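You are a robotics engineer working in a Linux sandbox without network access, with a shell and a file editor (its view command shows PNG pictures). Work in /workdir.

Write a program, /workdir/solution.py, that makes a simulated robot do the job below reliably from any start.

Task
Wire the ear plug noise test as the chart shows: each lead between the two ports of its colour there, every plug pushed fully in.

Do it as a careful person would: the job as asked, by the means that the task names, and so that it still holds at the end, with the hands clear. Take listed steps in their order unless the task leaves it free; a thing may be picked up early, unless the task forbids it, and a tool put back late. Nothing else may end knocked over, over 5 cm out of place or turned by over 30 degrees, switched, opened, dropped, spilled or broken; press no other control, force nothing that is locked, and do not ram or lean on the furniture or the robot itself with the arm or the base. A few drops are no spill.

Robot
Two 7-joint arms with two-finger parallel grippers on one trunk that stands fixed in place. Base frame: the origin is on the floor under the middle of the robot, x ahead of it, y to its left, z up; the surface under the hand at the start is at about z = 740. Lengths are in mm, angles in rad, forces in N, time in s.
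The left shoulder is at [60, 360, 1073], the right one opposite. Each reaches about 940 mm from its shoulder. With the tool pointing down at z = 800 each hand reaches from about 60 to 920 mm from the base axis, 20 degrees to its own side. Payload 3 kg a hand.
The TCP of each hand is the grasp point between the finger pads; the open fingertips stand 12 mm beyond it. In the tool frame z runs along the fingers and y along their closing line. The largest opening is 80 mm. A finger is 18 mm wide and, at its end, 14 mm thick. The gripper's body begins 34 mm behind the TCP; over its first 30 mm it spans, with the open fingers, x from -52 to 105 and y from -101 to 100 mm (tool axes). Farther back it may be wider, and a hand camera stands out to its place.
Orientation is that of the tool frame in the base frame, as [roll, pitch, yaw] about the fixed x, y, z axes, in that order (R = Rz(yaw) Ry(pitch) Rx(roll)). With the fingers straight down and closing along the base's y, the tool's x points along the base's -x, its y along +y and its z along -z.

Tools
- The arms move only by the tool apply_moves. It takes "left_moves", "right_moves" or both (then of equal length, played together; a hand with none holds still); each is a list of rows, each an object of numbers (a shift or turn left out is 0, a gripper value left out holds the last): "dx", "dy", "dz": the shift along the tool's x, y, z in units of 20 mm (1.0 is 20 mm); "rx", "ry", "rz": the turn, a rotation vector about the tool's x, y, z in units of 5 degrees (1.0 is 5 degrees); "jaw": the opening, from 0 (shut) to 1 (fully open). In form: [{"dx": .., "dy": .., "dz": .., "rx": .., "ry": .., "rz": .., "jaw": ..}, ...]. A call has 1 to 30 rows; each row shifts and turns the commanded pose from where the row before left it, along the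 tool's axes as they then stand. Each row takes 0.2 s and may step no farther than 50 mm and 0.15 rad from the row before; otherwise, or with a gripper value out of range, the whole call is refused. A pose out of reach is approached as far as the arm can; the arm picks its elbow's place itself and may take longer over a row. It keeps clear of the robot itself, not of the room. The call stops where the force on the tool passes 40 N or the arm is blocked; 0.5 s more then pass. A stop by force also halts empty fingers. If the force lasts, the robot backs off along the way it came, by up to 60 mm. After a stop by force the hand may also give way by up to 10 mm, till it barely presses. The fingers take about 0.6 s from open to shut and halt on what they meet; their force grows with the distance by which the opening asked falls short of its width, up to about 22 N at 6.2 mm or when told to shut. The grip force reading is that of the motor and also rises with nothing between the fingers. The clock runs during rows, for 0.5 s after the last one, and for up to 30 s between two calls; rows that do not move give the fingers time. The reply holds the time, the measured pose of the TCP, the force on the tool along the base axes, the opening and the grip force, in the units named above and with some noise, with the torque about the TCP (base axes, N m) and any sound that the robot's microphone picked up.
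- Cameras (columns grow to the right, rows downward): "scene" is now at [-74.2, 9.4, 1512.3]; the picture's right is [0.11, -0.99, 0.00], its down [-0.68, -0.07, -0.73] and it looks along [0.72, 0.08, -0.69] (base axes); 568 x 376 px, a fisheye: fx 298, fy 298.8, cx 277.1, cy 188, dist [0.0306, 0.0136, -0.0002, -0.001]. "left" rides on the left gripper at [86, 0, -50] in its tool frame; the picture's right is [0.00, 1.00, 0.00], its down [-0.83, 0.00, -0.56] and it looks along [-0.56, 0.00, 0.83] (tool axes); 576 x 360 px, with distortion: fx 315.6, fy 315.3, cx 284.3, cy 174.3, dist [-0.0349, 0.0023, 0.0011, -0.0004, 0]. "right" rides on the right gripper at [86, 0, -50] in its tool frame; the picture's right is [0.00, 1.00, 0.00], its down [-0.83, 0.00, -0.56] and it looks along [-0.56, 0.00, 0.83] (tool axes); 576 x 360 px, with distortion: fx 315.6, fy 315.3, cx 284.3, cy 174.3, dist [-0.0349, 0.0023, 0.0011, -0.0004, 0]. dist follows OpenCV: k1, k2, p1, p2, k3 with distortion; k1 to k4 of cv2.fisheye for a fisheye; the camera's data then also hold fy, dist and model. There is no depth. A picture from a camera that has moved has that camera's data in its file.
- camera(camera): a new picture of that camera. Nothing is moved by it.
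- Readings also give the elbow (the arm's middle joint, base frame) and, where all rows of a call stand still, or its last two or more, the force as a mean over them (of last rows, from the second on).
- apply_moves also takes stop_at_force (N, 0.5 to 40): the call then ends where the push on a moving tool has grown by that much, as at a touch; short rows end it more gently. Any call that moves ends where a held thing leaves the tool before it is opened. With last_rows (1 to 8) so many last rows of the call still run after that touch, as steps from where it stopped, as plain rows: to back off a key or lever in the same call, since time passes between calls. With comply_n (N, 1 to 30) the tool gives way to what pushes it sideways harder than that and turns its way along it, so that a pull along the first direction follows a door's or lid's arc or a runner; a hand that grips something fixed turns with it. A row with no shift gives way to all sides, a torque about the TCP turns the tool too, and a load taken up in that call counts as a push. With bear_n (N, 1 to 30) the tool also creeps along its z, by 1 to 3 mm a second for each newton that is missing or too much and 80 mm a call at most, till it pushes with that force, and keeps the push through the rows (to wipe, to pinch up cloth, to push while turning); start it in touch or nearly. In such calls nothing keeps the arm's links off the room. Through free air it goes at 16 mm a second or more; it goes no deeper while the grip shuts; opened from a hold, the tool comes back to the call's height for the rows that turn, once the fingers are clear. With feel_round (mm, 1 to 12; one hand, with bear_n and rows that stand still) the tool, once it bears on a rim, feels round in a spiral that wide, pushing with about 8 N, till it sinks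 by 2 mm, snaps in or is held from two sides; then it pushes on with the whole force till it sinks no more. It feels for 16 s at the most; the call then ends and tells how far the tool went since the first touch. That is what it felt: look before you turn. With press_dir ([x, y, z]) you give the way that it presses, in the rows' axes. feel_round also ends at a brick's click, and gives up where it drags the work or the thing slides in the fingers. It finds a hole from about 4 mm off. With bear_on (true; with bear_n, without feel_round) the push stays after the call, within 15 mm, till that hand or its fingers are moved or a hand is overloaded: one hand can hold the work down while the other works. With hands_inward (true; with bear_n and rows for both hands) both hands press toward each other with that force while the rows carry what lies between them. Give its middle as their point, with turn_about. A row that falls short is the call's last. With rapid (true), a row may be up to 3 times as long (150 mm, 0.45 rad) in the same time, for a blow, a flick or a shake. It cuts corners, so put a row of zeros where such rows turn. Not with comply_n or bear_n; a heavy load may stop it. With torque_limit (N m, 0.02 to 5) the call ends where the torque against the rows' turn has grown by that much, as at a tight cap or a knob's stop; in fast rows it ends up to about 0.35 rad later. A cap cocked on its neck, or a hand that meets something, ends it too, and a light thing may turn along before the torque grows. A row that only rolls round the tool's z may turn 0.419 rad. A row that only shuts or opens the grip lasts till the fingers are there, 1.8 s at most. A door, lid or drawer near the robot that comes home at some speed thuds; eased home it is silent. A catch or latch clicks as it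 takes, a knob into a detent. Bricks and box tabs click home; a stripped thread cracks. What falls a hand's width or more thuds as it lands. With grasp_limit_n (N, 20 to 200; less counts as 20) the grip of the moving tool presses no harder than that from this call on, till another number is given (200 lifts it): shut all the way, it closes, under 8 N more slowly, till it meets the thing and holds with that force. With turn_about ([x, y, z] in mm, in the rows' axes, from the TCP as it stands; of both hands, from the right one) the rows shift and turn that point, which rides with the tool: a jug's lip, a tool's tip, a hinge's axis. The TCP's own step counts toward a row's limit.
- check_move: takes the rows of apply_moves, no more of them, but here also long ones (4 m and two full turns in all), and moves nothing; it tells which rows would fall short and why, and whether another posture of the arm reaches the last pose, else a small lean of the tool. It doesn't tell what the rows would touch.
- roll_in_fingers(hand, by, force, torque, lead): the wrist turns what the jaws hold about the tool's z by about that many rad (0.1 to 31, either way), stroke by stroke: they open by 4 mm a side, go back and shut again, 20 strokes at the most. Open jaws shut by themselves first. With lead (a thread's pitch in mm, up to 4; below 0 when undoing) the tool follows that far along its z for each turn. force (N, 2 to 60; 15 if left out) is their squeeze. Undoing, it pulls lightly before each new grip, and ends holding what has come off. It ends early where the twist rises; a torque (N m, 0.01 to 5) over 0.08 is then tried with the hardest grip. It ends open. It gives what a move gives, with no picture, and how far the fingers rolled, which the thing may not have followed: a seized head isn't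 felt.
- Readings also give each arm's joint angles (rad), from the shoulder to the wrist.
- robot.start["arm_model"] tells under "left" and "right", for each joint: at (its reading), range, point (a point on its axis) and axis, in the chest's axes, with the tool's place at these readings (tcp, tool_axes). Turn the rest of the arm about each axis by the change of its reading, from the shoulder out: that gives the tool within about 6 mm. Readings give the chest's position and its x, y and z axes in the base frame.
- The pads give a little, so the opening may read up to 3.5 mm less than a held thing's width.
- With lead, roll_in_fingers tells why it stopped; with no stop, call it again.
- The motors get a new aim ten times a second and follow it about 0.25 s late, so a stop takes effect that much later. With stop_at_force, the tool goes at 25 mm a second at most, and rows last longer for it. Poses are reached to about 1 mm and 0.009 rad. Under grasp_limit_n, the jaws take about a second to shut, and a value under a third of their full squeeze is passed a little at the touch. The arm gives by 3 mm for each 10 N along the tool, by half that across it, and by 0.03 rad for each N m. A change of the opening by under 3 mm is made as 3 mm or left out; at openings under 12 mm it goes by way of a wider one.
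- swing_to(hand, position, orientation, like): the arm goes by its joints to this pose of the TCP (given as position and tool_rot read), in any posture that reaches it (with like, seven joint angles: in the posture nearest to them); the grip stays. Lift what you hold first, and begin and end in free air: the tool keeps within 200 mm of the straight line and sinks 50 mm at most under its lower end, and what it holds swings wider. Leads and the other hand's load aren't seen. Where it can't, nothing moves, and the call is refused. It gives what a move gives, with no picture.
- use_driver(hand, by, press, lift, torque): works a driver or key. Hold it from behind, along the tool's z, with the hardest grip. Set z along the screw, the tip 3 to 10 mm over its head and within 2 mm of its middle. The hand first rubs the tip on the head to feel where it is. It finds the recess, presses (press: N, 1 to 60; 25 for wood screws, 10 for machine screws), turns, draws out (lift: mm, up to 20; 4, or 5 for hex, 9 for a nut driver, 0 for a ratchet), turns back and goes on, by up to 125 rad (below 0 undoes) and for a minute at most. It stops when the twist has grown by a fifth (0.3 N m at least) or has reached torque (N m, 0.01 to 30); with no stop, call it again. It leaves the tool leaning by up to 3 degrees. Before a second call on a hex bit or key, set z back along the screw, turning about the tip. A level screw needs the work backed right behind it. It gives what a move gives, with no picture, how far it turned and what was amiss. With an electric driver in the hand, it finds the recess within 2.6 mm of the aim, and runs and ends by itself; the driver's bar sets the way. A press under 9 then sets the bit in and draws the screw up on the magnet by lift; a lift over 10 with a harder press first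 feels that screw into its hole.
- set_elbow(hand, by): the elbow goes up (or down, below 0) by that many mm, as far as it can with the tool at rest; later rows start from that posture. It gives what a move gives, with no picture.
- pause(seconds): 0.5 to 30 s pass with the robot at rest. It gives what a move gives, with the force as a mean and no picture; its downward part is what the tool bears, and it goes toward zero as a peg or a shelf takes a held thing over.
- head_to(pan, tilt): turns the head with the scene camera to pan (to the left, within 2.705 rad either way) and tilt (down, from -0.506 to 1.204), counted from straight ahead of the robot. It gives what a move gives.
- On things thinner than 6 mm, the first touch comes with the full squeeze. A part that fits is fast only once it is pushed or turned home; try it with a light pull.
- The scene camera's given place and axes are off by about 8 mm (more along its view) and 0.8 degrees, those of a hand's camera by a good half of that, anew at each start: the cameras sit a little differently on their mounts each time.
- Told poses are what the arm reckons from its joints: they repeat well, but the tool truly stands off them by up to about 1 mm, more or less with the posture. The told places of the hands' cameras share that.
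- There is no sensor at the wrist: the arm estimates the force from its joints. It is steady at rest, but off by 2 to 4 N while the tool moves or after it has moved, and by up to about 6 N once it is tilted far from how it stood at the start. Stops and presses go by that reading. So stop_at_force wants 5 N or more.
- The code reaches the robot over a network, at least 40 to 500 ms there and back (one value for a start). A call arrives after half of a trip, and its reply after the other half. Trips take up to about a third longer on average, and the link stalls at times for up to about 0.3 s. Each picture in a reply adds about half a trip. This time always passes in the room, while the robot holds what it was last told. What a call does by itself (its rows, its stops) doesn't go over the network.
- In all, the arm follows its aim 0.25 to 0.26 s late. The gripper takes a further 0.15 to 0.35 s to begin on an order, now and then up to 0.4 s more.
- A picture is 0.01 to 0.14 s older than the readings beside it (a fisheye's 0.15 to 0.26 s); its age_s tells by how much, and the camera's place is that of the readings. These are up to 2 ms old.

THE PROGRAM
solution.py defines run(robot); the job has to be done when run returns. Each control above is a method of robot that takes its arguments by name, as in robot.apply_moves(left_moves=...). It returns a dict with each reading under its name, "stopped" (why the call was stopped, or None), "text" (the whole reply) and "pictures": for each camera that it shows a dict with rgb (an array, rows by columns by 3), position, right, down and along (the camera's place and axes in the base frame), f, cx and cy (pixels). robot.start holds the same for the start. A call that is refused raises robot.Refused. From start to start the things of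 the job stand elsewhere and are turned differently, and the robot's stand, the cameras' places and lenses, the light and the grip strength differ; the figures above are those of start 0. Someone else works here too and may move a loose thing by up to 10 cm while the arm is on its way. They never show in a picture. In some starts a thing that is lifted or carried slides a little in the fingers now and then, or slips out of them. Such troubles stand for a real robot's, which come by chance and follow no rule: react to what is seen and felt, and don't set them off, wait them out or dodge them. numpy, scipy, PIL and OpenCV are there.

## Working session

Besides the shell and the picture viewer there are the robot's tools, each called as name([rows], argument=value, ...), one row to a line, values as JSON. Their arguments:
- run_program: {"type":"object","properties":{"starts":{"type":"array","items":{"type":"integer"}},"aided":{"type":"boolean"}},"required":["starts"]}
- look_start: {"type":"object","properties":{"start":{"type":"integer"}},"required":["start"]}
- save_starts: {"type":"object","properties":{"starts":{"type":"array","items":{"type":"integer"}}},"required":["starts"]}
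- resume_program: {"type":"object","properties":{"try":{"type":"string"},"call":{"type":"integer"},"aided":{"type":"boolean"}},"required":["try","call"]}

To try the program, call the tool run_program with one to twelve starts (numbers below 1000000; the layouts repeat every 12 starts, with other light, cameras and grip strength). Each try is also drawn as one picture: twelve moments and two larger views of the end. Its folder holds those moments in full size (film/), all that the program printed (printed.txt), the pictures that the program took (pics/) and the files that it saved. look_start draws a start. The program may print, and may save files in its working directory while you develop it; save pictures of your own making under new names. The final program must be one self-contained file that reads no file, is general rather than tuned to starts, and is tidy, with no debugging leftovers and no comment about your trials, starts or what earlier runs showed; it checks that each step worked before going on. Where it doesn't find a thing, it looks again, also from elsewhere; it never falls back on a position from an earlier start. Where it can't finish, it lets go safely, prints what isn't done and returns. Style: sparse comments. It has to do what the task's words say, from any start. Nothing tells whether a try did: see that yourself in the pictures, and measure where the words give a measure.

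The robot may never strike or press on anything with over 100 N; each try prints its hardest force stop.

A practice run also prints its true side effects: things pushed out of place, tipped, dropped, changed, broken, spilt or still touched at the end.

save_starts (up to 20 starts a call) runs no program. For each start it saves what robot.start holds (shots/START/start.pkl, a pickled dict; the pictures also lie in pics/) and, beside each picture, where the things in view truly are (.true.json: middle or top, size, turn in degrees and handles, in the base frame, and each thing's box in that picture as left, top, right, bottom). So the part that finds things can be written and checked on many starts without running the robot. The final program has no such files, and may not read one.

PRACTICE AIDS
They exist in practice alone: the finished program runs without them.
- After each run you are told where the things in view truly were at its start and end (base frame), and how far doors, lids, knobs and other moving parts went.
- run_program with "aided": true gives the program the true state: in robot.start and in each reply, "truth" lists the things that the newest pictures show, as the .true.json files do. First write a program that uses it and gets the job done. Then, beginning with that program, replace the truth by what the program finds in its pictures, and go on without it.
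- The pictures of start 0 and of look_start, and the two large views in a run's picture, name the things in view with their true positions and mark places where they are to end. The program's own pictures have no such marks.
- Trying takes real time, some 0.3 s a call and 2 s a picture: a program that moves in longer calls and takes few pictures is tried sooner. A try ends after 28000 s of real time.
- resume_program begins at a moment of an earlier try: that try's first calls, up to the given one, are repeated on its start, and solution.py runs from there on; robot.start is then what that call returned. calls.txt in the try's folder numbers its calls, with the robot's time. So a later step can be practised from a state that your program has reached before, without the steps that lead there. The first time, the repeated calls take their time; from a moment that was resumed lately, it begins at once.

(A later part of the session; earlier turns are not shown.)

```bash
cd /workdir; cat src/h_plan.py
```

```text
GRIP_TILT = 31.0
GRIP_BACK = 27.0
TAIL = BODY + RELIEF - GRIP_BACK
OVER_CABLE = 2 * CABLE_RADIUS + 0.4

# Cost, distance behind the plug's nose, skew and tilt of the grips from which a plug can go into a socket.
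GRIPS = sorted((abs(skew) / 25 + (GRIP_TILT - tilt) / 7 + (GRIP_BACK - behind) / 10, behind, skew, tilt)
               for behind, skew, tilt in product((GRIP_BACK, 21, 16), (0, 15, -15, 29, -29), (GRIP_TILT, 24))
               if behind == 21 or skew == 0)

# A way to take a lead; `overhang` counts from the end of the plug's relief, below 0 on its body.
# With `lay`, the plug is moved to a better place, where the fingers may change to the hold `regrip`.
Hold = namedtuple("Hold", "pose width opening overhang forward cost lay regrip", defaults=[None, None])


def opening_for(width, play, skew=0):
    return min((width + 18 * np.sin(np.radians(abs(skew))) + play) / np.cos(np.radians(skew)), 80)


def stand_off(tilt):
    """How near to a tall face the TCP may come, for the box on the gripper's side."""
    return 52 * np.cos(np.radians(tilt)) - 41 * np.sin(np.radians(tilt)) + 3


def patch(places, degs, ahead, half):
    """Points that cover a rectangle on the table round each place; `ahead` is its range along the bearing."""
    xs, ys = np.meshgrid(np.linspace(*ahead, int((ahead[1] - ahead[0]) / 5) + 2), np.linspace(-half, half, int(half / 2.5) + 2))
    return (np.asarray(places)[..., None, :] + xs.reshape(-1, 1) * heading(degs)[..., None, :]
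            + ys.reshape(-1, 1) * heading(np.add(degs, 90))[..., None, :])


def under_fingers(places, degs, ahead, opening):
    side = heading(np.add(degs, 90)) * (opening / 2 + 7)
    return np.concatenate([patch(places + side, degs, ahead, 7), patch(places - side, degs, ahead, 7)], -2)


def times_tried(spots, tried, radius):
    return sum(np.linalg.norm((spots - place)[..., :2], axis=-1) < radius for place in tried)


def draw_back(table, plug):
    """The shift that takes a plug backward out from under other cables."""
    ahead = np.arange(-12, BODY / 2 + table.bench.pair(plug.colour)[0].kind.pin + 4, 2.0)
    crossed = table.at(table.gap(plug.colour), plug.middle + np.outer(ahead, heading(plug.deg))) < 1.5
    return -heading(plug.deg) * (ahead[-1] - ahead[crossed].min() + 4 if crossed.any() else 0)


def plan_grip(table, plug):
    """The best hold from which a plug can go straight into its socket, or None if something is in the way.

    In a skewed grip the closing fingers turn the plug into line."""
    bench, kind = table.bench, table.bench.pair(plug.colour)[0].kind
    others, anything, other_plugs = table.gap(plug.colour), table.gap(), table.gap_to_plugs(plug)
    flanks = [patch(plug.middle + s * (kind.radius + 3) * heading(plug.deg + 90), plug.deg, (-12, 12), 0) for s in (-1, 1)]
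    if not plug.score or table.enclosed(plug) or max(table.at(others, flank).min() for flank in flanks) < 1.5:
        return None
    back = draw_back(table, plug)
    for cost, behind, skew, tilt in GRIPS:
        deg, opening = plug.deg + skew, opening_for(2 * kind.radius, 7, skew)
        place = at_height(plug.middle - (behind - BODY / 2) * heading(plug.deg), TABLE + fingertip_drop(tilt))
        if (stand_off(tilt) - behind < min(kind.pin - 5, 14) and within_reach(place, deg, tilt)
                and clearance(bench, [place, place + back], deg, tilt, opening).min() > 4
                and (not skew or bench.distance(place + (behind + kind.pin) * heading(deg)) > 4)
                and table.at(others, patch(place, deg, (-6, 8), opening / 2 + 14)).min() > 0.5
                and table.at(anything, under_fingers(place, deg, (-6, 8), opening + 3)).min() > 0
                and table.at(table.gap_aloft, patch(place, deg, (-8, 14), opening / 2 + 14)).min() > 1
                and table.at(other_plugs, patch(place, deg, (-12, 16), opening / 2 + 16)).min() > 0.5
                and (tilt < GRIP_TILT or table.at(other_plugs, patch(place, deg, (-122, -90), 15)).min() > 2)):
            return Hold(Pose(place, deg, tilt), 2 * kind.radius, opening, behind - BODY - RELIEF, True, cost)
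    return None


def plan_pinch(table, plug, on_body, forward, tried):
    """The best way to take a lead by its cable, or by its plug with fingers that may close above other cables.

    A skewed pinch keeps the wide gripper off the devices."""
    others, anything, enclosed = table.gap(plug.colour), table.gap(), table.enclosed(plug)
    if on_body:
        if enclosed or not plug.score:
            return None
        width, overhangs = 2 * table.bench.pair(plug.colour)[0].kind.radius, np.arange(-35.0, -13, 3)
        spots = plug.middle - np.outer(overhangs + RELIEF + BODY / 2, heading(plug.deg))
        toward, postures = np.full(len(spots), plug.deg), product((0, 15, -15, 30, -30), (0, 24))
        crossed = table.at(others, patch(spots, toward, (-11, 11), 1.5)).min(1) < 1
        aloft = table.at(table.gap_aloft, patch(spots, toward, (-9, 9), width / 2 + 18)).min(1)
        in_way = table.gap_to_plugs(plug)
        extra = np.abs(overhangs + 20) / 25 + 4 * np.clip(1 - aloft / 4, 0, 1) + np.where(crossed, np.inf, 0)
    else:
        index = np.arange(enclosed + 3, min(len(plug.cable) - 2, 62))
        index = index[table.bench.margin(plug.cable[index]) > -8]
        if not len(index):
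            return None
        width, overhangs, spots = 2 * CABLE_RADIUS, plug.unseen + 4.0 * index, plug.cable[index]
        chords = plug.cable[index - 2] - plug.cable[index + 2]
        toward = np.degrees(np.arctan2(chords[:, 1], chords[:, 0]))
        postures = product((0, 25, -25, 45, -45, 58, -58, 69, -69), (8, 16, 24))
        in_way = np.minimum(others, table.gap_to_plugs())
        extra = 0.3 + index / 9 + (np.maximum(index - 20, 0) / 12.5) ** 2
    extra = extra + 1.5 * times_tried(spots, tried, 14)
    best = None
    for skew, tilt in postures:
        opening = opening_for(width, 7 if on_body else 10.6, skew)
        places = spots + np.outer(TABLE + fingertip_drop(tilt) - spots[:, 2], UP)
        degs = toward + skew + (0 if forward else 180)
        room = clearance(table.bench, places, degs, tilt, opening)
        landing = table.at(anything, under_fingers(places, degs, (-8, 8), opening + 3 * on_body)).min(1)
        swept = patch(places, degs, (-9, 9), opening / 2 + 14)
        free = table.at(in_way, swept).min(1)
        blocked = (room < 4) | (free < 1) | ~within_reach(places, degs, tilt)
        if on_body:
            landing = np.where((landing < 0.7) | (table.at(others, swept).min(1) < 1), 0, 4)
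            places[landing == 0, 2] += OVER_CABLE
        cost = (extra + (skew / (30 if on_body else 55)) ** 2 + tilt / 100 + np.clip(1 - room / 12, 0, 1)
                + np.clip(1 - landing / 4, 0, 1) + np.clip(1 - free / 5, 0, 1))
        cost[blocked | (landing < 0.7) & (tilt > 0)] = np.inf
        i = cost.argmin()
        if np.isfinite(cost[i]) and (best is None or cost[i] < best.cost):
            best = Hold(Pose(places[i], degs[i], tilt), width, opening, overhangs[i], forward, cost[i])
    return best


def anchor(bench, colour):
    """Where the cable leaves the end that is plugged in, if one is."""
    return next((s.out(BODY + RELIEF + 25) for s in bench.pair(colour) if s.filled), None)


def strain(socket, mate):
    """How much a lead's loose end, `mate`, is pulled or pushed about when the other goes into this socket."""
    return abs(np.linalg.norm(socket.out(65) - mate.middle) - 350) / 50


def far_end(table, plug):
    """Where the other end of a plug's lead lies, and how much lead there is up to it."""
    fixed, mate = anchor(table.bench, plug.colour), table.mate(plug)
    if fixed is not None:
        return fixed, CABLE_LENGTH + TAIL - 25
    if mate:
        return mate.middle, CABLE_LENGTH + TAIL + 25
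    return plug.cable[-1], 4.0 * len(plug.cable) + TAIL


def plan_lay(table, plug, hold, goal, tried):
    """The pose for letting go of a lead so that its plug lies free, if possible on the way to `goal`; and its cost.

    A springy cable bows outward between its ends, so each spot has one bearing at which the plug stays.
    One that lies on the inner side now will push its plug toward the table's edge."""
    bench, kind, tilt = table.bench, table.bench.pair(plug.colour)[0].kind, hold.pose.tilt if hold.overhang < 0 else 8
    (low, high), (root, length), loose = bench.limits, far_end(table, plug), anchor(bench, plug.colour) is None
    spots = lattice(bench.point(0, 0, TABLE + fingertip_drop(GRIP_TILT)), heading(bench.deg + 90), np.arange(low[0], high[0], 6),
                    -heading(bench.deg), np.arange(56, high[1], 4)).reshape(-1, 3)
    span = np.linalg.norm((spots - root)[:, :2], axis=1)
    along = np.degrees(np.arctan2(spots[:, 1] - root[1], spots[:, 0] - root[0]))
    side, bow = np.sign(wrap(bench.deg - along)), 2 * np.sqrt(np.clip(1 - span / length, 0, 1))
    degs, bend = along + side * np.degrees(bow), side * np.degrees(bow) * max(hold.overhang - 20, 0) / length
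    bulge = bench.out((spots + root) / 2 + (0.28 * length * bow)[:, None] * heading(along - 90 * side))
    ends, tips = spots - (TAIL + hold.overhang) * heading(degs - bend), spots + (GRIP_BACK + kind.pin) * heading(degs)
    turns = degs - 2 * bend + (0 if hold.forward else 180)
    inside = heading(along + 90 * side) @ (plug.cable[min(20, len(plug.cable) - 1):70].mean(0) - root)
    drift = np.outer(8 + np.clip(inside - 30, 0, None) * (0.2 + np.degrees(bow) / 80), -heading(bench.deg))
    margin = np.minimum(bench.margin(ends + drift), bench.margin(tips + drift))
    keep = within_reach(spots, degs, GRIP_TILT) & within_reach(ends, turns, 0) & (bench.distance(tips) > 16)
    keep &= (margin > 0) & (span > 120) & (span < length + (100 if loose else -25))
    if not keep.any():
        return None, np.inf
    others, plugs = table.gap(plug.colour), table.gap_to_plugs(plug)

    def crowding(image, ahead, half, wanted):
        return np.clip(1 - table.at(image, patch(spots[keep], degs[keep], ahead, half)).min(1) / wanted, 0, 1)

    way, eased = np.linalg.norm(spots - plug.middle, axis=1), min(330 if loose else 250, np.linalg.norm(plug.middle - root))
    cost = (way / 300 + (way / 350) ** 2 + np.linalg.norm(spots - goal, axis=1) / 400 + 4 * np.clip(1 - margin / 45, 0, 1) ** 1.5
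            + np.clip(bulge - high[1] - 25, 0, None) / 40 + np.clip(span - length, 0, None) / 50
            + np.clip(eased - span, 0, None) / 45 + 2 * times_tried(spots, tried, 25))
    cost[~keep] = np.inf
    cost[keep] += (4 * crowding(others, (-6, 9), kind.radius + 18, 12) + 2 * crowding(others, (9, GRIP_BACK), 5, 8)
                   + 0.3 * crowding(others, (GRIP_BACK, GRIP_BACK + kind.pin), 0, 8)
                   + 3 * crowding(plugs, (-TAIL - min(hold.overhang, 60) - 50, GRIP_BACK + kind.pin), 0, 30)
                   + 2.5 * crowding(plugs, (-122, -90), 0, 42)
                   + 4 * crowding(table.gap_aloft, (-60, GRIP_BACK + kind.pin), 0, 20)
                   + 2 * crowding(table.gap_busy, (-120, GRIP_BACK), 0, 30)
                   + 5 * crowding(table.gap_to_loops(plug.colour), (-150, GRIP_BACK), 0, 45))
    best = np.argsort(cost)[:2000]
    room = np.minimum(*(clearance(bench, spots[best], degs[best] + off, GRIP_TILT, 22) for off in (-10, 10)))
    cost = cost[best] + 3 * np.clip(1 - room / 15, 0, 2)
    cost[clearance(bench, ends[best], turns[best], tilt, 25) < 10] = np.inf
    i = best[cost.argmin()]
    return Pose(at_height(ends[i], TABLE + fingertip_drop(tilt) + 6), turns[i], tilt), cost.min()


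def pinches(table, plug, tried):
    options = (plan_pinch(table, plug, on_body, forward, tried) for on_body, forward in product((True, False), repeat=2))
    return [pinch for pinch in options if pinch is not None]


def plan_regrip(table, plug, pinch):
    """The grip for its socket that a plug allows once it is laid from a pinch on its body, or None."""
    middle = pinch.lay.place + (pinch.overhang + RELIEF + BODY / 2) * heading(pinch.lay.deg)
    laid = plug._replace(middle=middle, deg=pinch.lay.deg, cable=middle[None])
    grip = plan_grip(table.without(plug.colour), laid) if pinch.overhang < 0 and pinch.forward else None
    return grip if grip is not None and grip.pose.deg == laid.deg else None


def plan_fetch(table, later, plug, goal, tried):
    """The best pinch of a plug's lead, with the place to lay it so that it is free in the map `later`; or None."""
    options = []
    for pinch in pinches(table, plug, tried):
        if all(pinch.cost < o.cost - 0.5 for o in options):
            lay, cost = plan_lay(later, plug, pinch, goal, tried)
            if np.isfinite(cost):
                pinch = pinch._replace(lay=lay, cost=pinch.cost + cost)
                regrip = plan_regrip(table, plug, pinch) if later is table else None
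                options.append(pinch._replace(regrip=regrip, cost=pinch.cost - 1.5 * bool(regrip)))
    return min(options, key=lambda o: o.cost, default=None)


def shut_in(table, later, plug):
    """Whether a plug is hard to get at in the map `later`, and much easier now."""
    out = table.bench.out(plug.middle)
    if out < 175 and later.at(later.gap_to_loops(plug.colour), plug.middle) < 30:
        return True
    if out > 150 or plan_grip(later, plug) is not None:
        return False
    now, then = (min((pinch.cost for pinch in pinches(t, plug, [])), default=np.inf) for t in (table, later))
    log('  shut in?', plug.colour, table.bench.left(plug.middle).round(), '%.1f %.1f' % (now, then))  #DBG
    return then > max(now + 2, 6)
```

```bash
cd /workdir; cat src/g_hand.py; cat src/a_geom.py
```

```text
Pose = namedtuple("Pose", "place deg tilt")

SHOULDER = np.array([60.0, 360.0, 1073.0])
WRIST_RANGE = (-195.0, 88.0)


def wrist_turn(deg):
    """The same bearing, counted so that the wrist never turns through its stop."""
    return wrap(deg - np.mean(WRIST_RANGE)) + np.mean(WRIST_RANGE)


def within_reach(places, degs, tilts):
    wrists = places - 215 * tool(degs, tilts)[..., 2]
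    degs = wrist_turn(degs)
    return (degs > WRIST_RANGE[0]) & (degs < WRIST_RANGE[1]) & (np.linalg.norm(wrists - SHOULDER, axis=-1) < 790)


def shifted(pose, by):
    return pose._replace(place=pose.place + by)


def fingertip_drop(tilt):
    return 12 * np.cos(np.radians(tilt)) + 9 * np.abs(np.sin(np.radians(tilt)))


def hand_outline(opening):
    """Points on the gripper, its side box, its camera and the wrist, in tool axes."""
    def spread(sections, ys):
        return [(x, y, z) for x, z in sections for y in ys]

    half = opening / 2
    ring = np.radians(np.arange(0, 360, 20))
    return np.array(spread([(-20, -34), (-10, -34), (0, -34), (10, -34), (20, -34), (-30, -70), (30, -70), (-30, -100)],
                           np.linspace(-101, 101, 25))
                    + spread([(-52, -41), (-36, -41), (-52, -63), (-52, -85)], np.linspace(-20, 20, 5))
                    + spread([(93, -48), (105, -67), (72, -62), (87, -82), (55, -90)], (-15, 0, 15))
                    + spread([(-9, 12), (9, 12), (-10, -3), (10, -3)], (-half - 15, -half, half, half + 15))
                    + spread([(-11, -18), (11, -18)], (-half - 26, -half - 13, -half, half, half + 13, half + 26))
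                    + [(45 * np.cos(a), 45 * np.sin(a), z) for a in ring for z in (-112, -140, -170)])


def clearance(bench, places, degs, tilts, opening):
    """The gap between the hand at each of these poses and the devices with their plugs."""
    points = np.asarray(places)[..., None, :] + hand_outline(opening) @ np.swapaxes(tool(degs, tilts), -1, -2)
    return bench.distance(points).min(-1)


class Hand:
    def __init__(self, robot, side):
        self.robot, self.side, self.reply = robot, side, robot.start
        self.aim = self.place, self.axes
        self.pose = Pose(self.place, bearing(np.cross(self.axes[:, 1], UP)), 0.0)
        self.snaps = 0

    def read(self, name):
        return np.array(self.reply[f"{self.side}_{name}"], float)

    @property
    def place(self):
        return self.read("position")

    @property
    def axes(self):
        return Rotation.from_euler("xyz", self.read("tool_rot")).as_matrix()

    @property
    def opening(self):
        return float(self.read("opening"))

    def rows(self, poses, step, turn=0.14):
        (place, axes), last, rows = self.aim, self.pose._replace(place=self.aim[0]), []
        for pose in poses:
            sweep = wrist_turn(pose.deg) - wrist_turn(last.deg)
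            parts = int(np.ceil(max(np.linalg.norm(pose.place - last.place) / step,
                                    np.radians(np.hypot(sweep, pose.tilt - last.tilt)) / turn, 1)))
            for f in np.arange(1, parts + 1) / parts:
                shift = last.place + f * (pose.place - last.place) - place
                goal = tool(last.deg + f * sweep, last.tilt + f * (pose.tilt - last.tilt))
                spin = Rotation.from_matrix(axes.T @ goal).as_rotvec()
                pieces = int(np.linalg.norm(spin) / (turn + 0.005)) + 1
                for _ in range(pieces):
                    numbers = np.concatenate([axes.T @ shift / 20, np.degrees(spin) / 5]) / pieces
                    rows.append(dict(zip(("dx", "dy", "dz", "rx", "ry", "rz"), numbers.tolist())))
                    place, axes = place + shift / pieces, axes @ Rotation.from_rotvec(spin / pieces).as_matrix()
            last = pose
        return rows

    def play(self, rows, **options):
        for i in range(0, len(rows), 30):
            self.reply = self.robot.apply_moves(**{f"{self.side}_moves": rows[i:i + 30]}, **options)
            log('   play', len(rows), options, self.place, 'F', self.read('contact_force'), 'op', self.opening, 'q', self.read('joint angles'), self.reply.get('heard', ''), str(self.reply['stopped'] or '').replace('the force on the tool changed by as much as was asked','TOUCH')[:260], quiet=True)  #DBG
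            self.snaps += "snap" in str(self.reply.get("heard"))
            if self.reply["stopped"]:
                return False
        return True

    def can_reach(self, pose):
        rows = self.rows([pose], 150, 0.4)
        return "fall short" not in self.robot.check_move(**{f"{self.side}_moves": rows})["text"]

    def go(self, *poses, opening=None, step=45):
        """Moves through free air; raises Setback if the hand doesn't get there."""
        for _ in range(3):
            rows = self.rows(poses, step)
            if opening is not None:
                rows[0]["jaw"] = opening / 80
            arrived = self.play(rows)
            self.pose, poses = poses[-1], poses[-1:]
            self.aim = self.pose.place, tool(self.pose.deg, self.pose.tilt)
            turned_off = Rotation.from_matrix(self.axes.T @ self.aim[1]).magnitude()
            if arrived and np.linalg.norm(self.place - self.pose.place) < 2.2 and turned_off < 0.02:
                return
            self.aim = self.place, self.axes
            if not arrived:
                break
        self.stay()
        raise Setback("the hand did not get to where it was sent")

    def stay(self):
        """Takes the measured pose as the one to go on from."""
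        deg = bearing(np.cross(self.axes[:, 1], UP))
        self.aim = self.place, self.axes
        self.pose = Pose(self.place, deg, np.degrees(np.arctan2(self.axes[:, 2] @ heading(deg), -self.axes[2, 2])))

    def tow(self, poses):
        """Moves slowly with a lead in hand; if that pulls twice at the same spot, backs off and raises Setback."""
        way, done, last_stop = [self.pose, *poses], 0, np.full(3, np.inf)
        while not self.play(self.rows(way[done + 1:] or way[-1:], 26), stop_at_force=9):
            self.stay()
            done += int(np.argmin([np.linalg.norm(pose.place - self.place) for pose in way[done:]]))
            if self.opening < 0.5:
                raise Setback("the lead slipped out of the fingers")
            if np.linalg.norm(self.place - last_stop) < 20:
                self.go(way[max(done - 2, 0)], step=12)
                raise Setback("the lead is caught on something")
            last_stop = self.place
        self.pose, self.aim = way[-1], (way[-1].place, tool(way[-1].deg, way[-1].tilt))
        if np.linalg.norm(self.place - self.pose.place) > 2.2:
            self.stay()
            self.go(way[-1], step=20)

    def swing(self, pose, rolled=False):
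        """Goes to a pose by the joints and tells whether the arm could.

        It ends with the elbow up, or else `rolled` over, in which posture the fingers can point farther ahead."""
        azimuth, axes = np.radians(bearing(pose.place - SHOULDER)), tool(pose.deg, pose.tilt)
        like = [-azimuth, 0.1, 0.0, 2.0, 0.0, 1.3, np.radians(wrist_turn(pose.deg)) - azimuth]
        if rolled:
            like = [-azimuth - 1.2, 1.2, 1.1, 2.2, -2.4, 0.8, 1.3]
        try:
            self.reply = self.robot.swing_to(hand=self.side, position=pose.place.tolist(), like=like,
                                             orientation=Rotation.from_matrix(axes).as_euler("xyz").tolist())
        except self.robot.Refused as e:
            log('   swing refused', e)  #DBG
            return False
        log('   swing', self.place - pose.place, np.degrees(Rotation.from_matrix(self.axes.T @ axes).as_rotvec()), 'q', self.read('joint angles'), self.reply['stopped'] or '')  #DBG
        if self.reply["stopped"]:
            self.stay()
            return False
        self.aim, self.pose = (pose.place, axes), pose
        return True

    def settle(self, pose):
        """Goes to a pose and takes out what the arm's own tracking leaves over."""
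        self.go(pose, step=20)
        for _ in range(3):
            if np.linalg.norm(self.place - pose.place) > 0.5:
                self.aim = self.place, self.aim[1]
                self.go(pose)

    def feel(self, by, force, step=2.0, ease=0.0):
        """Moves straight, creeping over the last `ease` mm, until the push has grown by `force`; tells whether it did."""
        start, shares = self.aim[0], 1 - np.linspace(ease, 0, int(ease / 0.7) + 1) / np.linalg.norm(by)
        free = self.play(self.rows([self.pose._replace(place=start + f * by) for f in shares], step), stop_at_force=force)
        done = 1.0 if free else (self.place - start) @ by / (by @ by)
        self.aim = start + done * by, tool(self.pose.deg, self.pose.tilt)
        self.pose = self.pose._replace(place=self.aim[0])
        return not free

    def rock(self, pivot):
        """Leans round a point in a spiral that dies away, keeping up whatever push there is."""
        (place, deg, tilt), rounds = self.pose, np.arange(1, 21) / 8
        leans = 4 * (1 - rounds / rounds[-1]) * np.exp(2j * np.pi * rounds)
        lever = tool(deg, tilt).T @ (self.place - pivot)
        poses = [Pose(place + (tool(d, t) - tool(deg, tilt)) @ lever, d, t) for d, t in zip(deg + leans.real, tilt + leans.imag)]
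        if not self.play(self.rows(poses, 45)):
            self.stay()

    def grip(self, opening):
        if not self.play([{"jaw": opening / 80}]):
            self.stay()
            self.play([{"jaw": opening / 80}])
        return self.opening
"""Wire the ear plug noise test: four leads, eight plugs, as the chart shows."""
from collections import Counter, defaultdict, namedtuple
from contextlib import suppress
from copy import copy, deepcopy
from itertools import product

import cv2
import numpy as np
from scipy import ndimage
from scipy.optimize import least_squares
from scipy.spatial.distance import pdist
from scipy.spatial.transform import Rotation

UP = np.array([0.0, 0.0, 1.0])
TABLE = 740.0
SOCKET_HEIGHT = 40.5
RING = 10.0
BODY = 30.0
RELIEF = 10.0
CABLE_RADIUS = 2.2
CABLE_LENGTH = 390.0

Kind = namedtuple("Kind", "radius pin")
JACK, MINI, POWER = Kind(7.5, 30.0), Kind(6.0, 14.0), Kind(6.0, 10.0)

# Name, width, depth, height and sockets (name, place to the left of the middle, plug), from left to right.
DEVICES = (
    ("speaker", 90, 100, 153, (("INPUT", 0, MINI),)),
    ("test ears", 130, 100, 94, (("LEFT", 30, JACK), ("RIGHT", -30, JACK))),
    ("level meter", 220, 108, 118, (("TONE", 78, MINI), ("LEFT", 26, JACK), ("RIGHT", -26, JACK), ("POWER", -78, POWER))),
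    ("battery pack", 90, 110, 88, (("POWER", 0, POWER),)),
)

# Hue, hue tolerance (degrees) and full strength in log chroma.
PIGMENTS = {"red": (35, 18, 1.3), "yellow": (84, 11, 1.6), "green": (172, 28, 0.62), "blue": (243, 22, 1.1)}


class Setback(Exception):
    """A step did not work; the job goes on from a new look."""


np.set_printoptions(precision=1, suppress=True, linewidth=200)  #DBG
def log(*a, quiet=False):  #DBG
    with open('log.txt', 'a') as f: print(*a, file=f)  #DBG
def heading(deg):
    a = np.radians(deg)
    return np.stack([np.cos(a), np.sin(a), np.zeros_like(a)], -1)


def bearing(v):
    return float(np.degrees(np.arctan2(v[1], v[0])))


def wrap(deg):
    return (deg + 180.0) % 360.0 - 180.0


def at_height(p, z):
    return np.array([p[0], p[1], z], float)


def tool(deg, tilt):
    """Tool axes with the fingers leaning by `tilt` toward the bearing `deg`, the camera trailing."""
    angles = np.stack(np.broadcast_arrays(deg, np.negative(tilt)), -1)
    return Rotation.from_euler("ZY", angles, degrees=True).as_matrix() @ np.diag([-1.0, 1.0, -1.0])


def chroma(rgb):
    """Colour without brightness, taking the lighter half of the picture as grey."""
    r, g, b = np.moveaxis(np.log(cv2.GaussianBlur(rgb, (0, 0), 0.7) + 4), -1, 0)
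    c = np.dstack([0.866 * (r - g), (r + g) / 2 - b])
    return c - np.median(c[g >= np.median(g)], 0)


def stand_out(c, width):
    """Chroma less that of the surroundings, so that only narrow things keep theirs."""
    coded = np.clip(c * 100 + 128, 0, 255).astype(np.uint8)
    return c - (np.dstack([cv2.medianBlur(coded[..., i].copy(), width) for i in (0, 1)]) - 127.5) / 100


def tint(c, colour):
    """How strongly the chroma `c` shows a colour: about 1 on it, 0.3 at its edge."""
    hue, tolerance, full = PIGMENTS[colour]
    off = np.abs(wrap(np.degrees(np.arctan2(c[..., 1], c[..., 0])) - hue))
    return (np.hypot(c[..., 0], c[..., 1]) / full * np.clip(3 - 2 * off / tolerance, 0, 1)).astype(np.float32)


class View:
    """A picture with its camera; `mount` is the shared correction of the camera's told place."""

    def __init__(self, pic, mount):
        self.pic, self.mount = pic, mount
        self.rgb = np.asarray(pic["rgb"], np.float32)
        self.log = np.log(cv2.GaussianBlur(self.rgb.mean(2), (0, 0), 0.6) + 8)
        self.chroma = chroma(self.rgb)
        self.told = np.array(pic["position"], float)
        self.told_axes = Rotation.from_matrix(np.column_stack([pic["right"], pic["down"], pic["along"]])).as_matrix()
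        self.dist = np.array(pic["dist"], float)
        self.fisheye = pic["model"] == "fisheye"
        self.K = np.array([[pic["f"], 0, pic["cx"]], [0, pic["fy"], pic["cy"]], [0, 0, 1]], float)

    @property
    def eye(self):
        return self.told + self.told_axes @ self.mount[:3]

    @property
    def axes(self):
        return self.told_axes @ Rotation.from_rotvec(self.mount[3:]).as_matrix()

    def project(self, points):
        q = (np.asarray(points, float) - self.eye) @ self.axes
        x, y, z, k = q[..., 0], q[..., 1], q[..., 2], self.dist
        if self.fisheye:
            r = np.maximum(np.hypot(x, y), 1e-9)
            t = np.arctan2(r, z)
            s = t * (1 + t**2 * (k[0] + t**2 * (k[1] + t**2 * (k[2] + t**2 * k[3])))) / r
            a, b = x * s, y * s
        else:
            z = np.maximum(z, 0.3 * np.hypot(x, y) + 1e-3)
            x, y = x / z, y / z
            r2 = np.minimum(x * x + y * y, 3.0)
            s = 1 + r2 * (k[0] + r2 * (k[1] + r2 * k[4]))
            a = x * s + 2 * k[2] * x * y + k[3] * (r2 + 2 * x * x)
            b = y * s + k[2] * (r2 + 2 * y * y) + 2 * k[3] * x * y
        return np.stack([self.K[0, 0] * a + self.K[0, 2], self.K[1, 1] * b + self.K[1, 2]], -1)

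    def rays(self, pixels):
        undistort = cv2.fisheye.undistortPoints if self.fisheye else cv2.undistortPoints
        xy = undistort(np.asarray(pixels, float).reshape(-1, 1, 2), self.K, self.dist)[:, 0]
        d = np.column_stack([xy, np.ones(len(xy))]) @ self.axes.T
        return d / np.linalg.norm(d, axis=1, keepdims=True)

    def on_plane(self, pixels, point, normal):
        d = self.rays(pixels)
        return self.eye + d * ((point - self.eye) @ normal / (d @ normal))[:, None]

    def shows(self, points, margin=4):
        """True where points fall in the picture, clear of the band that the fingers may cover."""
        u, v = np.moveaxis(self.project(points), -1, 0)
        h, w = self.log.shape
        return (u > margin) & (u < w - margin) & (v > margin) & (v < (h if self.fisheye else 0.77 * h) - margin)

    def sample(self, image, points):
        return lookup(image, self.project(points))


def lookup(image, pixels):
    flat = np.asarray(pixels, np.float32).reshape(-1, 2)
    padded = np.zeros((-(-len(flat) // 1024) * 1024, 2), np.float32)
    padded[:len(flat)] = flat
    out = cv2.remap(image, padded.reshape(-1, 1024, 2), None, cv2.INTER_LINEAR, borderMode=cv2.BORDER_REPLICATE)
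    return out.reshape((-1,) + image.shape[2:])[:len(flat)].reshape(pixels.shape[:-1] + image.shape[2:])


def lattice(origin, ex, xs, ey, ys):
    return origin + np.asarray(xs)[None, :, None] * ex + np.asarray(ys)[:, None, None] * ey
```

```bash
cd /workdir; cat src/e_map.py; cat src/d_bench.py
```

```text
# A plug that doesn't show has a score of 0, and about `unseen` mm of its cable don't show either.
Plug = namedtuple("Plug", "colour middle deg score cable unseen", defaults=[0])


def outline_score(view, colour, middles, degs, radius):
    """How well level plug bodies at these poses fit the edge of their colour in a picture (1 at best)."""
    axis = heading(degs)[:, None]
    sight = (middles - view.eye)[:, None]
    side = np.cross(axis, sight)
    side /= np.linalg.norm(side, axis=2, keepdims=True)
    rim = np.cross(side, axis)
    rim *= -np.sign(np.sum(rim * sight, 2, keepdims=True) * np.sum(axis * sight, 2, keepdims=True) + 1e-9)
    run, arc = np.linspace(-0.9, 0.9, 8), np.radians(np.linspace(25, 155, 6))
    on_axis = np.concatenate([run, run, np.ones(6), -np.ones(6)])[:, None]
    on_side = np.concatenate([np.ones(8), -np.ones(8), np.cos(arc), np.cos(arc)])[:, None]
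    on_rim = np.concatenate([np.zeros(16), np.sin(arc), -np.sin(arc)])[:, None]
    outward = np.where(np.abs(on_axis) == 1, on_axis * axis, on_side * side)
    edge = middles[:, None] + on_axis * BODY / 2 * axis + radius * (on_side * side + on_rim * rim)
    steps = np.array([0.5, 1.2, 2.2, 3.4])
    points = edge[:, :, None] + outward[:, :, None] * np.concatenate([-steps, steps])[:, None]
    cover = np.clip(tint(view.sample(view.chroma, points), colour) / 0.6, 0, 1)
    return (cover[..., :4] - cover[..., 4:]).mean((1, 2))


def fit_plug(view, colour, start, radius):
    """Middle, bearing of the pin and score of the plug that lies near `start`."""
    middle, deg = at_height(start, TABLE + radius), 0.0
    for shift, turns in ((3.0, np.arange(0, 180, 15)), (1.5, 5 * np.arange(-2, 3)), (0.5, 2 * np.arange(-2, 3)),
                         (0.2, 0.7 * np.arange(-2, 3))):
        dx, dy, turn = (g.ravel() for g in np.meshgrid(np.arange(-2, 3), np.arange(-2, 3), turns))
        middles = middle + shift * np.column_stack([dx, dy, 0 * dx])
        scores = outline_score(view, colour, middles, deg + turn, radius)
        middle, deg = middles[scores.argmax()], deg + turn[scores.argmax()]

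    def tail(d):
        """Evidence of the dark relief and of the cable on the side that `d` points to."""
        cable = lattice(middle, heading(d + 90), np.arange(-7, 7.1), heading(d), np.arange(28, 40, 2.0))
        relief = lattice(middle, heading(d + 90), np.arange(-2.5, 2.6), heading(d), np.arange(18, 23.0))
        return tint(view.sample(view.chroma, cable), colour).max(1).mean() - 0.6 * view.sample(view.log, relief).mean()

    return middle, wrap(deg + 180 * (tail(deg) > tail(deg + 180))), scores.max()


def fit_seated(view, socket):
    """How a plug in a socket is off its known seat (mm outward, mm leftward, degrees), and the score of that fit."""
    deg, off = socket.device.deg, np.zeros(3)
    for ranges in ((np.arange(-14, 34, 2), np.arange(-24, 25, 2), (-14, -7, 0, 7, 14)), [np.arange(-2, 2.1, 0.5)] * 2 + [range(-6, 7, 2)]):
        offs = off + np.array(list(product(*ranges)))
        middles = socket.out(BODY / 2) + offs[:, :2] @ np.array([-heading(deg), heading(deg + 90)])
        scores = outline_score(view, socket.colour, middles, deg + offs[:, 2], socket.kind.radius)
        off = offs[scores.argmax()]
    return off, scores.max()


def fit_held(view, colour, centre, deg, radius):
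    """Middle of the rear face of a plug that is seen from behind near `centre`, and the score of that fit."""
    arc, steps = np.radians(np.arange(-40, 221, 10)), np.array([0.25, 0.6, 1.1])
    spokes = np.outer(np.cos(arc), heading(deg + 90)) + np.outer(np.sin(arc), UP)
    rim = spokes[:, None] * (radius + np.concatenate([-steps, steps]))[:, None]
    grid = np.array(list(product(range(-4, 5), repeat=3))) @ np.array([3 * heading(deg), 0.8 * heading(deg + 90), UP])
    for scale in (1.0, 0.3, 0.08):
        centres = centre + scale * grid
        cover = np.clip(tint(view.sample(view.chroma, centres[:, None, None] + rim), colour) / 0.6, 0, 1)
        scores = (cover[..., :3] - cover[..., 3:]).mean((1, 2))
        centre = centres[scores.argmax()]
    return centre, scores.max()


class TableMap:
    """The leads as they lie before the devices, at 1 mm a cell, from a row of pictures and maybe a `close` one."""

    def __init__(self, bench, views, close=None):
        self.bench, self.views = bench, views
        self.corner = np.array([-520.0, -40.0])
        self.points = lattice(bench.point(*self.corner, TABLE + 3), heading(bench.deg + 90), np.arange(1040),
                              -heading(bench.deg), np.arange(400))
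        self.sources = views + ([close] if close else [])
        chromas = np.array([view.sample(view.chroma, self.points) for view in self.sources])
        shown = np.array([view.shows(self.points) for view in self.sources])
        distances = np.array([np.where(seen & ~self.hidden(view), np.linalg.norm(self.points - view.eye, axis=2), np.inf)
                              for view, seen in zip(self.sources, shown)])
        self.source, self.seen = distances.argmin(0), np.isfinite(distances.min(0))
        c = np.take_along_axis(chromas, self.source[None, ..., None], 0)[0] * self.seen[..., None]
        narrow = stand_out(c, 51)
        self.tints = {k: np.minimum(tint(narrow, k), tint(c, k)) for k in PIGMENTS}
        aloft = np.zeros(self.seen.shape, bool)
        for colour in {s.colour for s in bench.sockets if s.filled}:
            layers = tint(chromas[:len(views)], colour) * shown[:len(views)]
            flat = np.where(shown[:len(views)].sum(0) > 1, cv2.dilate(self.match(layers, (0, 3, 6)), np.ones((3, 3))), 1)
            flat = np.minimum(self.tints[colour], flat)
            raised = self.match(layers * (self.gap_to(flat > 0.3) > 4), range(9, 42, 3)) * (bench.out(self.points) > 30)
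            self.tints[colour] = np.maximum(flat, raised)
            aloft |= raised > 0.3
        self.plugs = [p for colour in PIGMENTS for p in self.find_plugs(colour)]
        self.gaps = {k: self.gap_to(self.cells_of(k)) for k in PIGMENTS}
        self.gap_aloft, self.gap_busy = self.gap_to(aloft), self.gap_to(np.zeros_like(aloft))
        wired = [k for k in PIGMENTS if all(s.filled for s in bench.pair(k))]
        self.loops = {k: self.gap_to_hull(np.vstack([self.attached(k)] + [s.place for s in bench.pair(k)])) for k in wired}

    def match(self, layers, heights):
        """Where two of the pictures' layers agree on a thing at one of these heights."""
        matches = []
        for height in heights:
            warped = []
            for view, layer in zip(self.views, layers):
                scale = 1 / (1 - height / (view.eye[2] - TABLE - 3))
                warp = np.column_stack([scale * np.eye(2), (1 - scale) * self.cell(view.eye)])
                warped.append(cv2.warpAffine(layer, warp, layer.shape[::-1], flags=cv2.INTER_LINEAR | cv2.WARP_INVERSE_MAP))
            matches.append(np.sort(warped, 0)[-2])
        return np.max(matches, 0)

    def cell(self, points):
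        return np.stack([self.bench.left(points), self.bench.out(points)], -1) - self.corner

    def at(self, image, points):
        return lookup(image, self.cell(points))

    def draw(self, mask, points):
        cv2.fillConvexPoly(mask, cv2.convexHull(np.round(self.cell(points)).astype(np.int32)), 1)

    def hidden(self, view):
        mask = np.zeros(self.points.shape[:2], np.uint8)
        for block in self.bench.blocks():
            rays = block.corners() - view.eye
            self.draw(mask, view.eye + rays * ((TABLE - view.eye[2]) / np.minimum(rays[:, 2], -20))[:, None])
        return cv2.dilate(mask, np.ones((5, 5), np.uint8)) > 0

    def footprint(self, plugs):
        mask = np.zeros(self.points.shape[:2], np.uint8)
        for plug in plugs:
            kind = self.bench.pair(plug.colour)[0].kind
            for back, front, half in ((-BODY / 2, BODY / 2, kind.radius), (-BODY / 2 - RELIEF, BODY / 2 + kind.pin, 3.5)):
                self.draw(mask, lattice(plug.middle, heading(plug.deg), [back, front],
                                        heading(plug.deg + 90), [-half, half]).reshape(-1, 3))
        return mask > 0

    def trail(self, points, width):
        mask = np.zeros(self.seen.shape, np.uint8)
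        return cv2.polylines(mask, [np.round(self.cell(points)).astype(np.int32)], False, 1, width) > 0

    def coloured(self, colour):
        labels, _ = ndimage.label(self.tints[colour] > 0.24, np.ones((3, 3)))
        return (np.bincount(labels.ravel()) > 25)[labels] & (labels > 0)

    def cells_of(self, colour):
        plugs = [p for p in self.plugs if p.colour == colour]
        return np.any([self.coloured(colour), self.footprint(plugs)] + [self.trail(p.cable, 2) for p in plugs], 0)

    def attached(self, colour):
        """Points of a wired lead, without stray specks of its colour."""
        labels, _ = ndimage.label(self.gaps[colour] < 12)
        return self.points[(self.gaps[colour] == 0) & (np.bincount(labels.ravel())[labels] > 2000)]

    @staticmethod
    def gap_to(mask):
        return np.minimum(cv2.distanceTransform((~mask).astype(np.uint8), cv2.DIST_L2, 5), 500)

    def gap_to_plugs(self, but=None):
        return self.gap_to(self.footprint([p for p in self.plugs if but is None or p.middle is not but.middle]))

    def gap_to_hull(self, points):
        mask = np.zeros(self.seen.shape, np.uint8)
        self.draw(mask, points)
        return self.gap_to(mask > 0)

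    def gap_to_loops(self, colour):
        """Distance from the wired leads that this one is too short to be linked with, and from what they enclose."""
        return np.min([np.full(self.seen.shape, 500, np.float32)]
                      + [gap for k, gap in self.loops.items() if self.bench.span(k, colour) > 130], 0)

    def enclosed(self, plug):
        """How many points of a plug's cable lie in or behind such a loop: they must be drawn out from under it."""
        inside = self.at(self.gap_to_loops(plug.colour), np.vstack([plug.middle, plug.cable[:55]])) < 2
        return inside.nonzero()[0].max() + 1 if inside.any() else 0

    def gap(self, but=None):
        """Distance of each cell from the nearest lead, leaving out the one of colour `but`."""
        return np.min([g for colour, g in self.gaps.items() if colour != but], 0)

    def limits(self):
        """The least and the greatest (left, out) for laying a plug: somewhat beyond the leads, but short of the table's edges."""
        cells = self.cell(np.vstack([self.lead(p.colour) for p in self.plugs] + [s.out(60) for s in self.bench.sockets]))
        (near, inner), (far, outer) = cells.min(0).astype(int), cells.max(0).astype(int)
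        shades = np.array([view.sample(view.log, self.points) for view in self.sources])

        def steps(axis):
            contrast = np.abs(ndimage.correlate1d(shades, np.repeat([0.25, 0, -0.25], [4, 9, 4]), axis))
            return np.where(self.seen, np.take_along_axis(contrast, self.source[None], 0)[0], 1)

        def room(profile, most):
            return np.argmax(np.append(profile[10:most], 1) > 0.25)

        front, ends = np.percentile(steps(1)[:, near:far], 70, 1), np.percentile(steps(2)[inner + 40:outer], 70, 0)
        return (self.corner + (near - room(ends[near::-1], 70), inner),
                self.corner + (far + room(ends[far:], 150), outer + room(front[outer:], 70)))

    def with_arches(self, colours):
        """The map as it will be once these leads hang from their sockets."""
        table = copy(self)
        table.bench, table.gaps, table.loops = deepcopy(self.bench), dict(self.gaps), dict(self.loops)
        for colour in colours:
            arch = self.bench.arch(colour)
            band = self.trail(arch, 20)
            table.gaps[colour] = np.minimum(self.gaps.get(colour, np.inf), self.gap_to(band))
            table.gap_busy, table.loops[colour] = np.minimum(table.gap_busy, table.gaps[colour]), self.gap_to_hull(arch)
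            table.gap_aloft = np.minimum(table.gap_aloft, self.gap_to(band & (self.bench.out(self.points) < 135)))
            for socket in table.bench.pair(colour):
                socket.filled = True
        return table

    def without(self, colour):
        table = copy(self)
        table.plugs = [p for p in self.plugs if p.colour != colour]
        table.gaps = {k: gap for k, gap in self.gaps.items() if k != colour}
        return table

    def mate(self, plug):
        return next((p for p in self.plugs if p.colour == plug.colour and p.middle is not plug.middle), None)

    def lead(self, colour):
        """Points of a loose lead, 1 mm apart."""
        cables = [np.vstack([p.middle, p.cable[:75]]) for p in self.plugs if p.colour == colour]
        return np.vstack([c[:-1] + f * np.diff(c, axis=0) for c in cables for f in (0, 0.25, 0.5, 0.75)])

    def lies_on(self, top, colour):
        points = self.lead(colour)
        return (self.at(self.tints[top], points) > np.maximum(self.at(self.tints[colour], points), 0.25)).sum() >= 3

    def hangs_at(self, colour):
        """Where a lead with a plug out of sight runs over the table's edge, or None."""
        known = sum(p.colour == colour and p.score > 0 for p in self.plugs) + sum(s.filled for s in self.bench.pair(colour))
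        points = self.points[self.coloured(colour) & (np.abs(self.bench.margin(self.points) + 11) < 3)]
        return points[len(points) // 2] if known < 2 and len(points) > 8 else None

    def find_plugs(self, colour):
        pair = self.bench.pair(colour)
        rows, cols = peaks(cv2.GaussianBlur(np.clip(self.tints[colour] / 0.6, 0, 1), (0, 0), 4.5), 21, 0.42)
        found = []
        for r, k in zip(rows[:7], cols[:7]):
            if self.seen[r, k]:
                found.append(fit_plug(self.sources[self.source[r, k]], colour, self.points[r, k], pair[0].kind.radius))
        plugs = []
        for middle, deg, score in sorted(found, key=lambda f: -f[2]):
            if score > 0.42 and self.bench.margin(middle) > -22 and all(np.linalg.norm(middle - p.middle) > 11 for p in plugs):
                plugs.append(Plug(colour, middle, deg, score, self.trace(colour, middle, deg)))
        seated = [s for s in pair if s.filled]
        if len(plugs) + len(seated) == 1:
            plugs += self.hidden_plug(colour, [plugs[0].middle] * 2 if plugs else [seated[0].out(50), seated[0].out(90)])
        return plugs[:len(pair) - len(seated)]

    def hidden_plug(self, colour, start):
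        """Follows a lead from its known end as far as it shows; gives a list of the plug supposed to be there."""
        shown = self.coloured(colour)
        way, disc = self.gap_to(shown) < 9, cv2.getStructuringElement(cv2.MORPH_ELLIPSE, (9, 9))
        front = reached = self.trail(np.array(start), 50) & way
        length = 0
        while front.any():
            last, front = front, (cv2.dilate(reached.astype(np.uint8), disc) > 0) & way & ~reached
            reached, length = reached | front, length + 4
        if length < 60:
            return []
        cable = self.points[shown & reached]
        end = cable[np.linalg.norm(cable - self.points[last][0], axis=1).argmin()]
        deg = bearing(end - cable[np.linalg.norm(cable - end, axis=1) < 25].mean(0))
        cable = self.trace(colour, end + (BODY / 2 + RELIEF) * heading(deg), deg)
        return [Plug(colour, end, deg, 0, cable[8:], max(CABLE_LENGTH - 30 - length, 0))] if len(cable) > 14 else []

    def trace(self, colour, middle, deg):
        """Points of the cable, 4 mm apart, from the end of a plug's relief on."""
        image = cv2.GaussianBlur(np.minimum(self.tints[colour], 0.8), (0, 0), 1.0)
        deg, turns, ahead = deg + 180, np.arange(-30, 31, 2.0), np.arange(3.0, 16.0, 2.0)
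        path, blind = [at_height(middle + (BODY / 2 + RELIEF) * heading(deg), TABLE + CABLE_RADIUS)], 0
        while len(path) < CABLE_LENGTH / 4 and blind < 6:
            support = self.at(image, path[-1] + heading(deg + turns)[:, None] * ahead[:, None]).mean(1)
            best = np.argmax(support - 0.002 * np.abs(turns))
            deg += turns[best]
            path.append(path[-1] + 4 * heading(deg))
            blind = 0 if self.at(image, path[-1]) > 0.15 else blind + 1
        return np.array(path[:len(path) - blind])


class Socket:
    def __init__(self, device, name, offset, kind):
        self.device, self.offset, self.kind = device, offset, kind
        self.name = f"{device.name} {name}"
        self.colour, self.filled, self.home = None, False, False
        self.plug_off, self.snapped = np.zeros(3), False

    @property
    def place(self):
        return self.device.face + self.offset * heading(self.device.deg + 90)

    def out(self, mm):
        return self.place - mm * heading(self.device.deg)


class Device:
    def __init__(self, name, width, depth, height, sockets):
        self.name, self.width, self.depth, self.height = name, width, depth, height
        self.sockets = [Socket(self, *s) for s in sockets]
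        self.face, self.deg = None, None

    @property
    def block(self):
        return Block(self.face, self.deg, self.width, self.depth, TABLE, TABLE + self.height)


class Block(namedtuple("Block", "front deg width depth low high")):
    """An upright box, given by the middle of its front and the bearing into it."""

    def distance(self, points):
        """How far points are from the box, or from the column beneath it; negative inside."""
        q = points - self.front
        side = np.abs(q @ heading(self.deg + 90)) - self.width / 2
        deep = np.abs(q @ heading(self.deg) - self.depth / 2) - self.depth / 2
        return np.maximum(np.maximum(side, deep), points[..., 2] - self.high)

    def corners(self):
        return np.array([at_height(self.front + s * self.width / 2 * heading(self.deg + 90) + d * heading(self.deg), z)
                         for s in (-1, 1) for d in (0, self.depth) for z in (self.low, self.high)])


class Bench:
    """The row of devices; `middle` lies on the line of their faces and `deg` is the bearing into them."""

    def __init__(self, middle, deg):
        self.middle, self.deg, self.limits = middle, deg, None
        self.devices = [Device(*d) for d in DEVICES]
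        self.sockets = [s for d in self.devices for s in d.sockets]

    def point(self, left, out, z):
        return at_height(self.middle + left * heading(self.deg + 90) - out * heading(self.deg), z)

    def left(self, points):
        return (points - self.middle) @ heading(self.deg + 90)

    def out(self, points):
        return (self.middle - points) @ heading(self.deg)

    def margin(self, points):
        """How far points are inside the limits toward the table's near end and its front edge."""
        low, high = self.limits or ((-np.inf, 0), (0, np.inf))
        return np.minimum(self.left(points) - low[0], high[1] - self.out(points))

    def align(self):
        """Lays the row's line through the sockets."""
        places = np.array([s.place for s in self.sockets])
        self.deg -= np.degrees(np.arctan(np.polyfit(self.left(places), -self.out(places), 1)[0]))
        along = self.left(places)
        self.middle = self.point((along.min() + along.max()) / 2, self.out(places).mean(), TABLE)

    def blocks(self):
        found = [d.block for d in self.devices if d.face is not None]
        chart, reach = Block(self.point(0, -95, TABLE), self.deg, 700, 100, TABLE, TABLE + 400), BODY + RELIEF
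        return found + [chart] + [Block(s.out(reach), s.device.deg, 17, reach, s.place[2] - 8.5, s.place[2] + 8.5)
                                  for s in self.sockets if s.filled]

    def distance(self, points):
        return np.min([block.distance(points) for block in self.blocks()], 0)

    def pair(self, colour):
        return [s for s in self.sockets if s.colour == colour]

    def span(self, colour, other):
        """The least distance between the sockets of two leads."""
        return min(np.linalg.norm(s.place - t.place) for s, t in product(self.pair(colour), self.pair(other)))

    def arch(self, colour):
        """Points of the half ellipse that a lead makes between its sockets."""
        a, b = (s.out(BODY + RELIEF) for s in self.pair(colour))
        angles, depth = np.linspace(0, np.pi, 30)[:, None], 2 * CABLE_LENGTH / np.pi - np.linalg.norm(a - b) / 2
        return (a + b) / 2 + np.cos(angles) * (a - b) / 2 - np.sin(angles) * depth * heading(self.deg)
```

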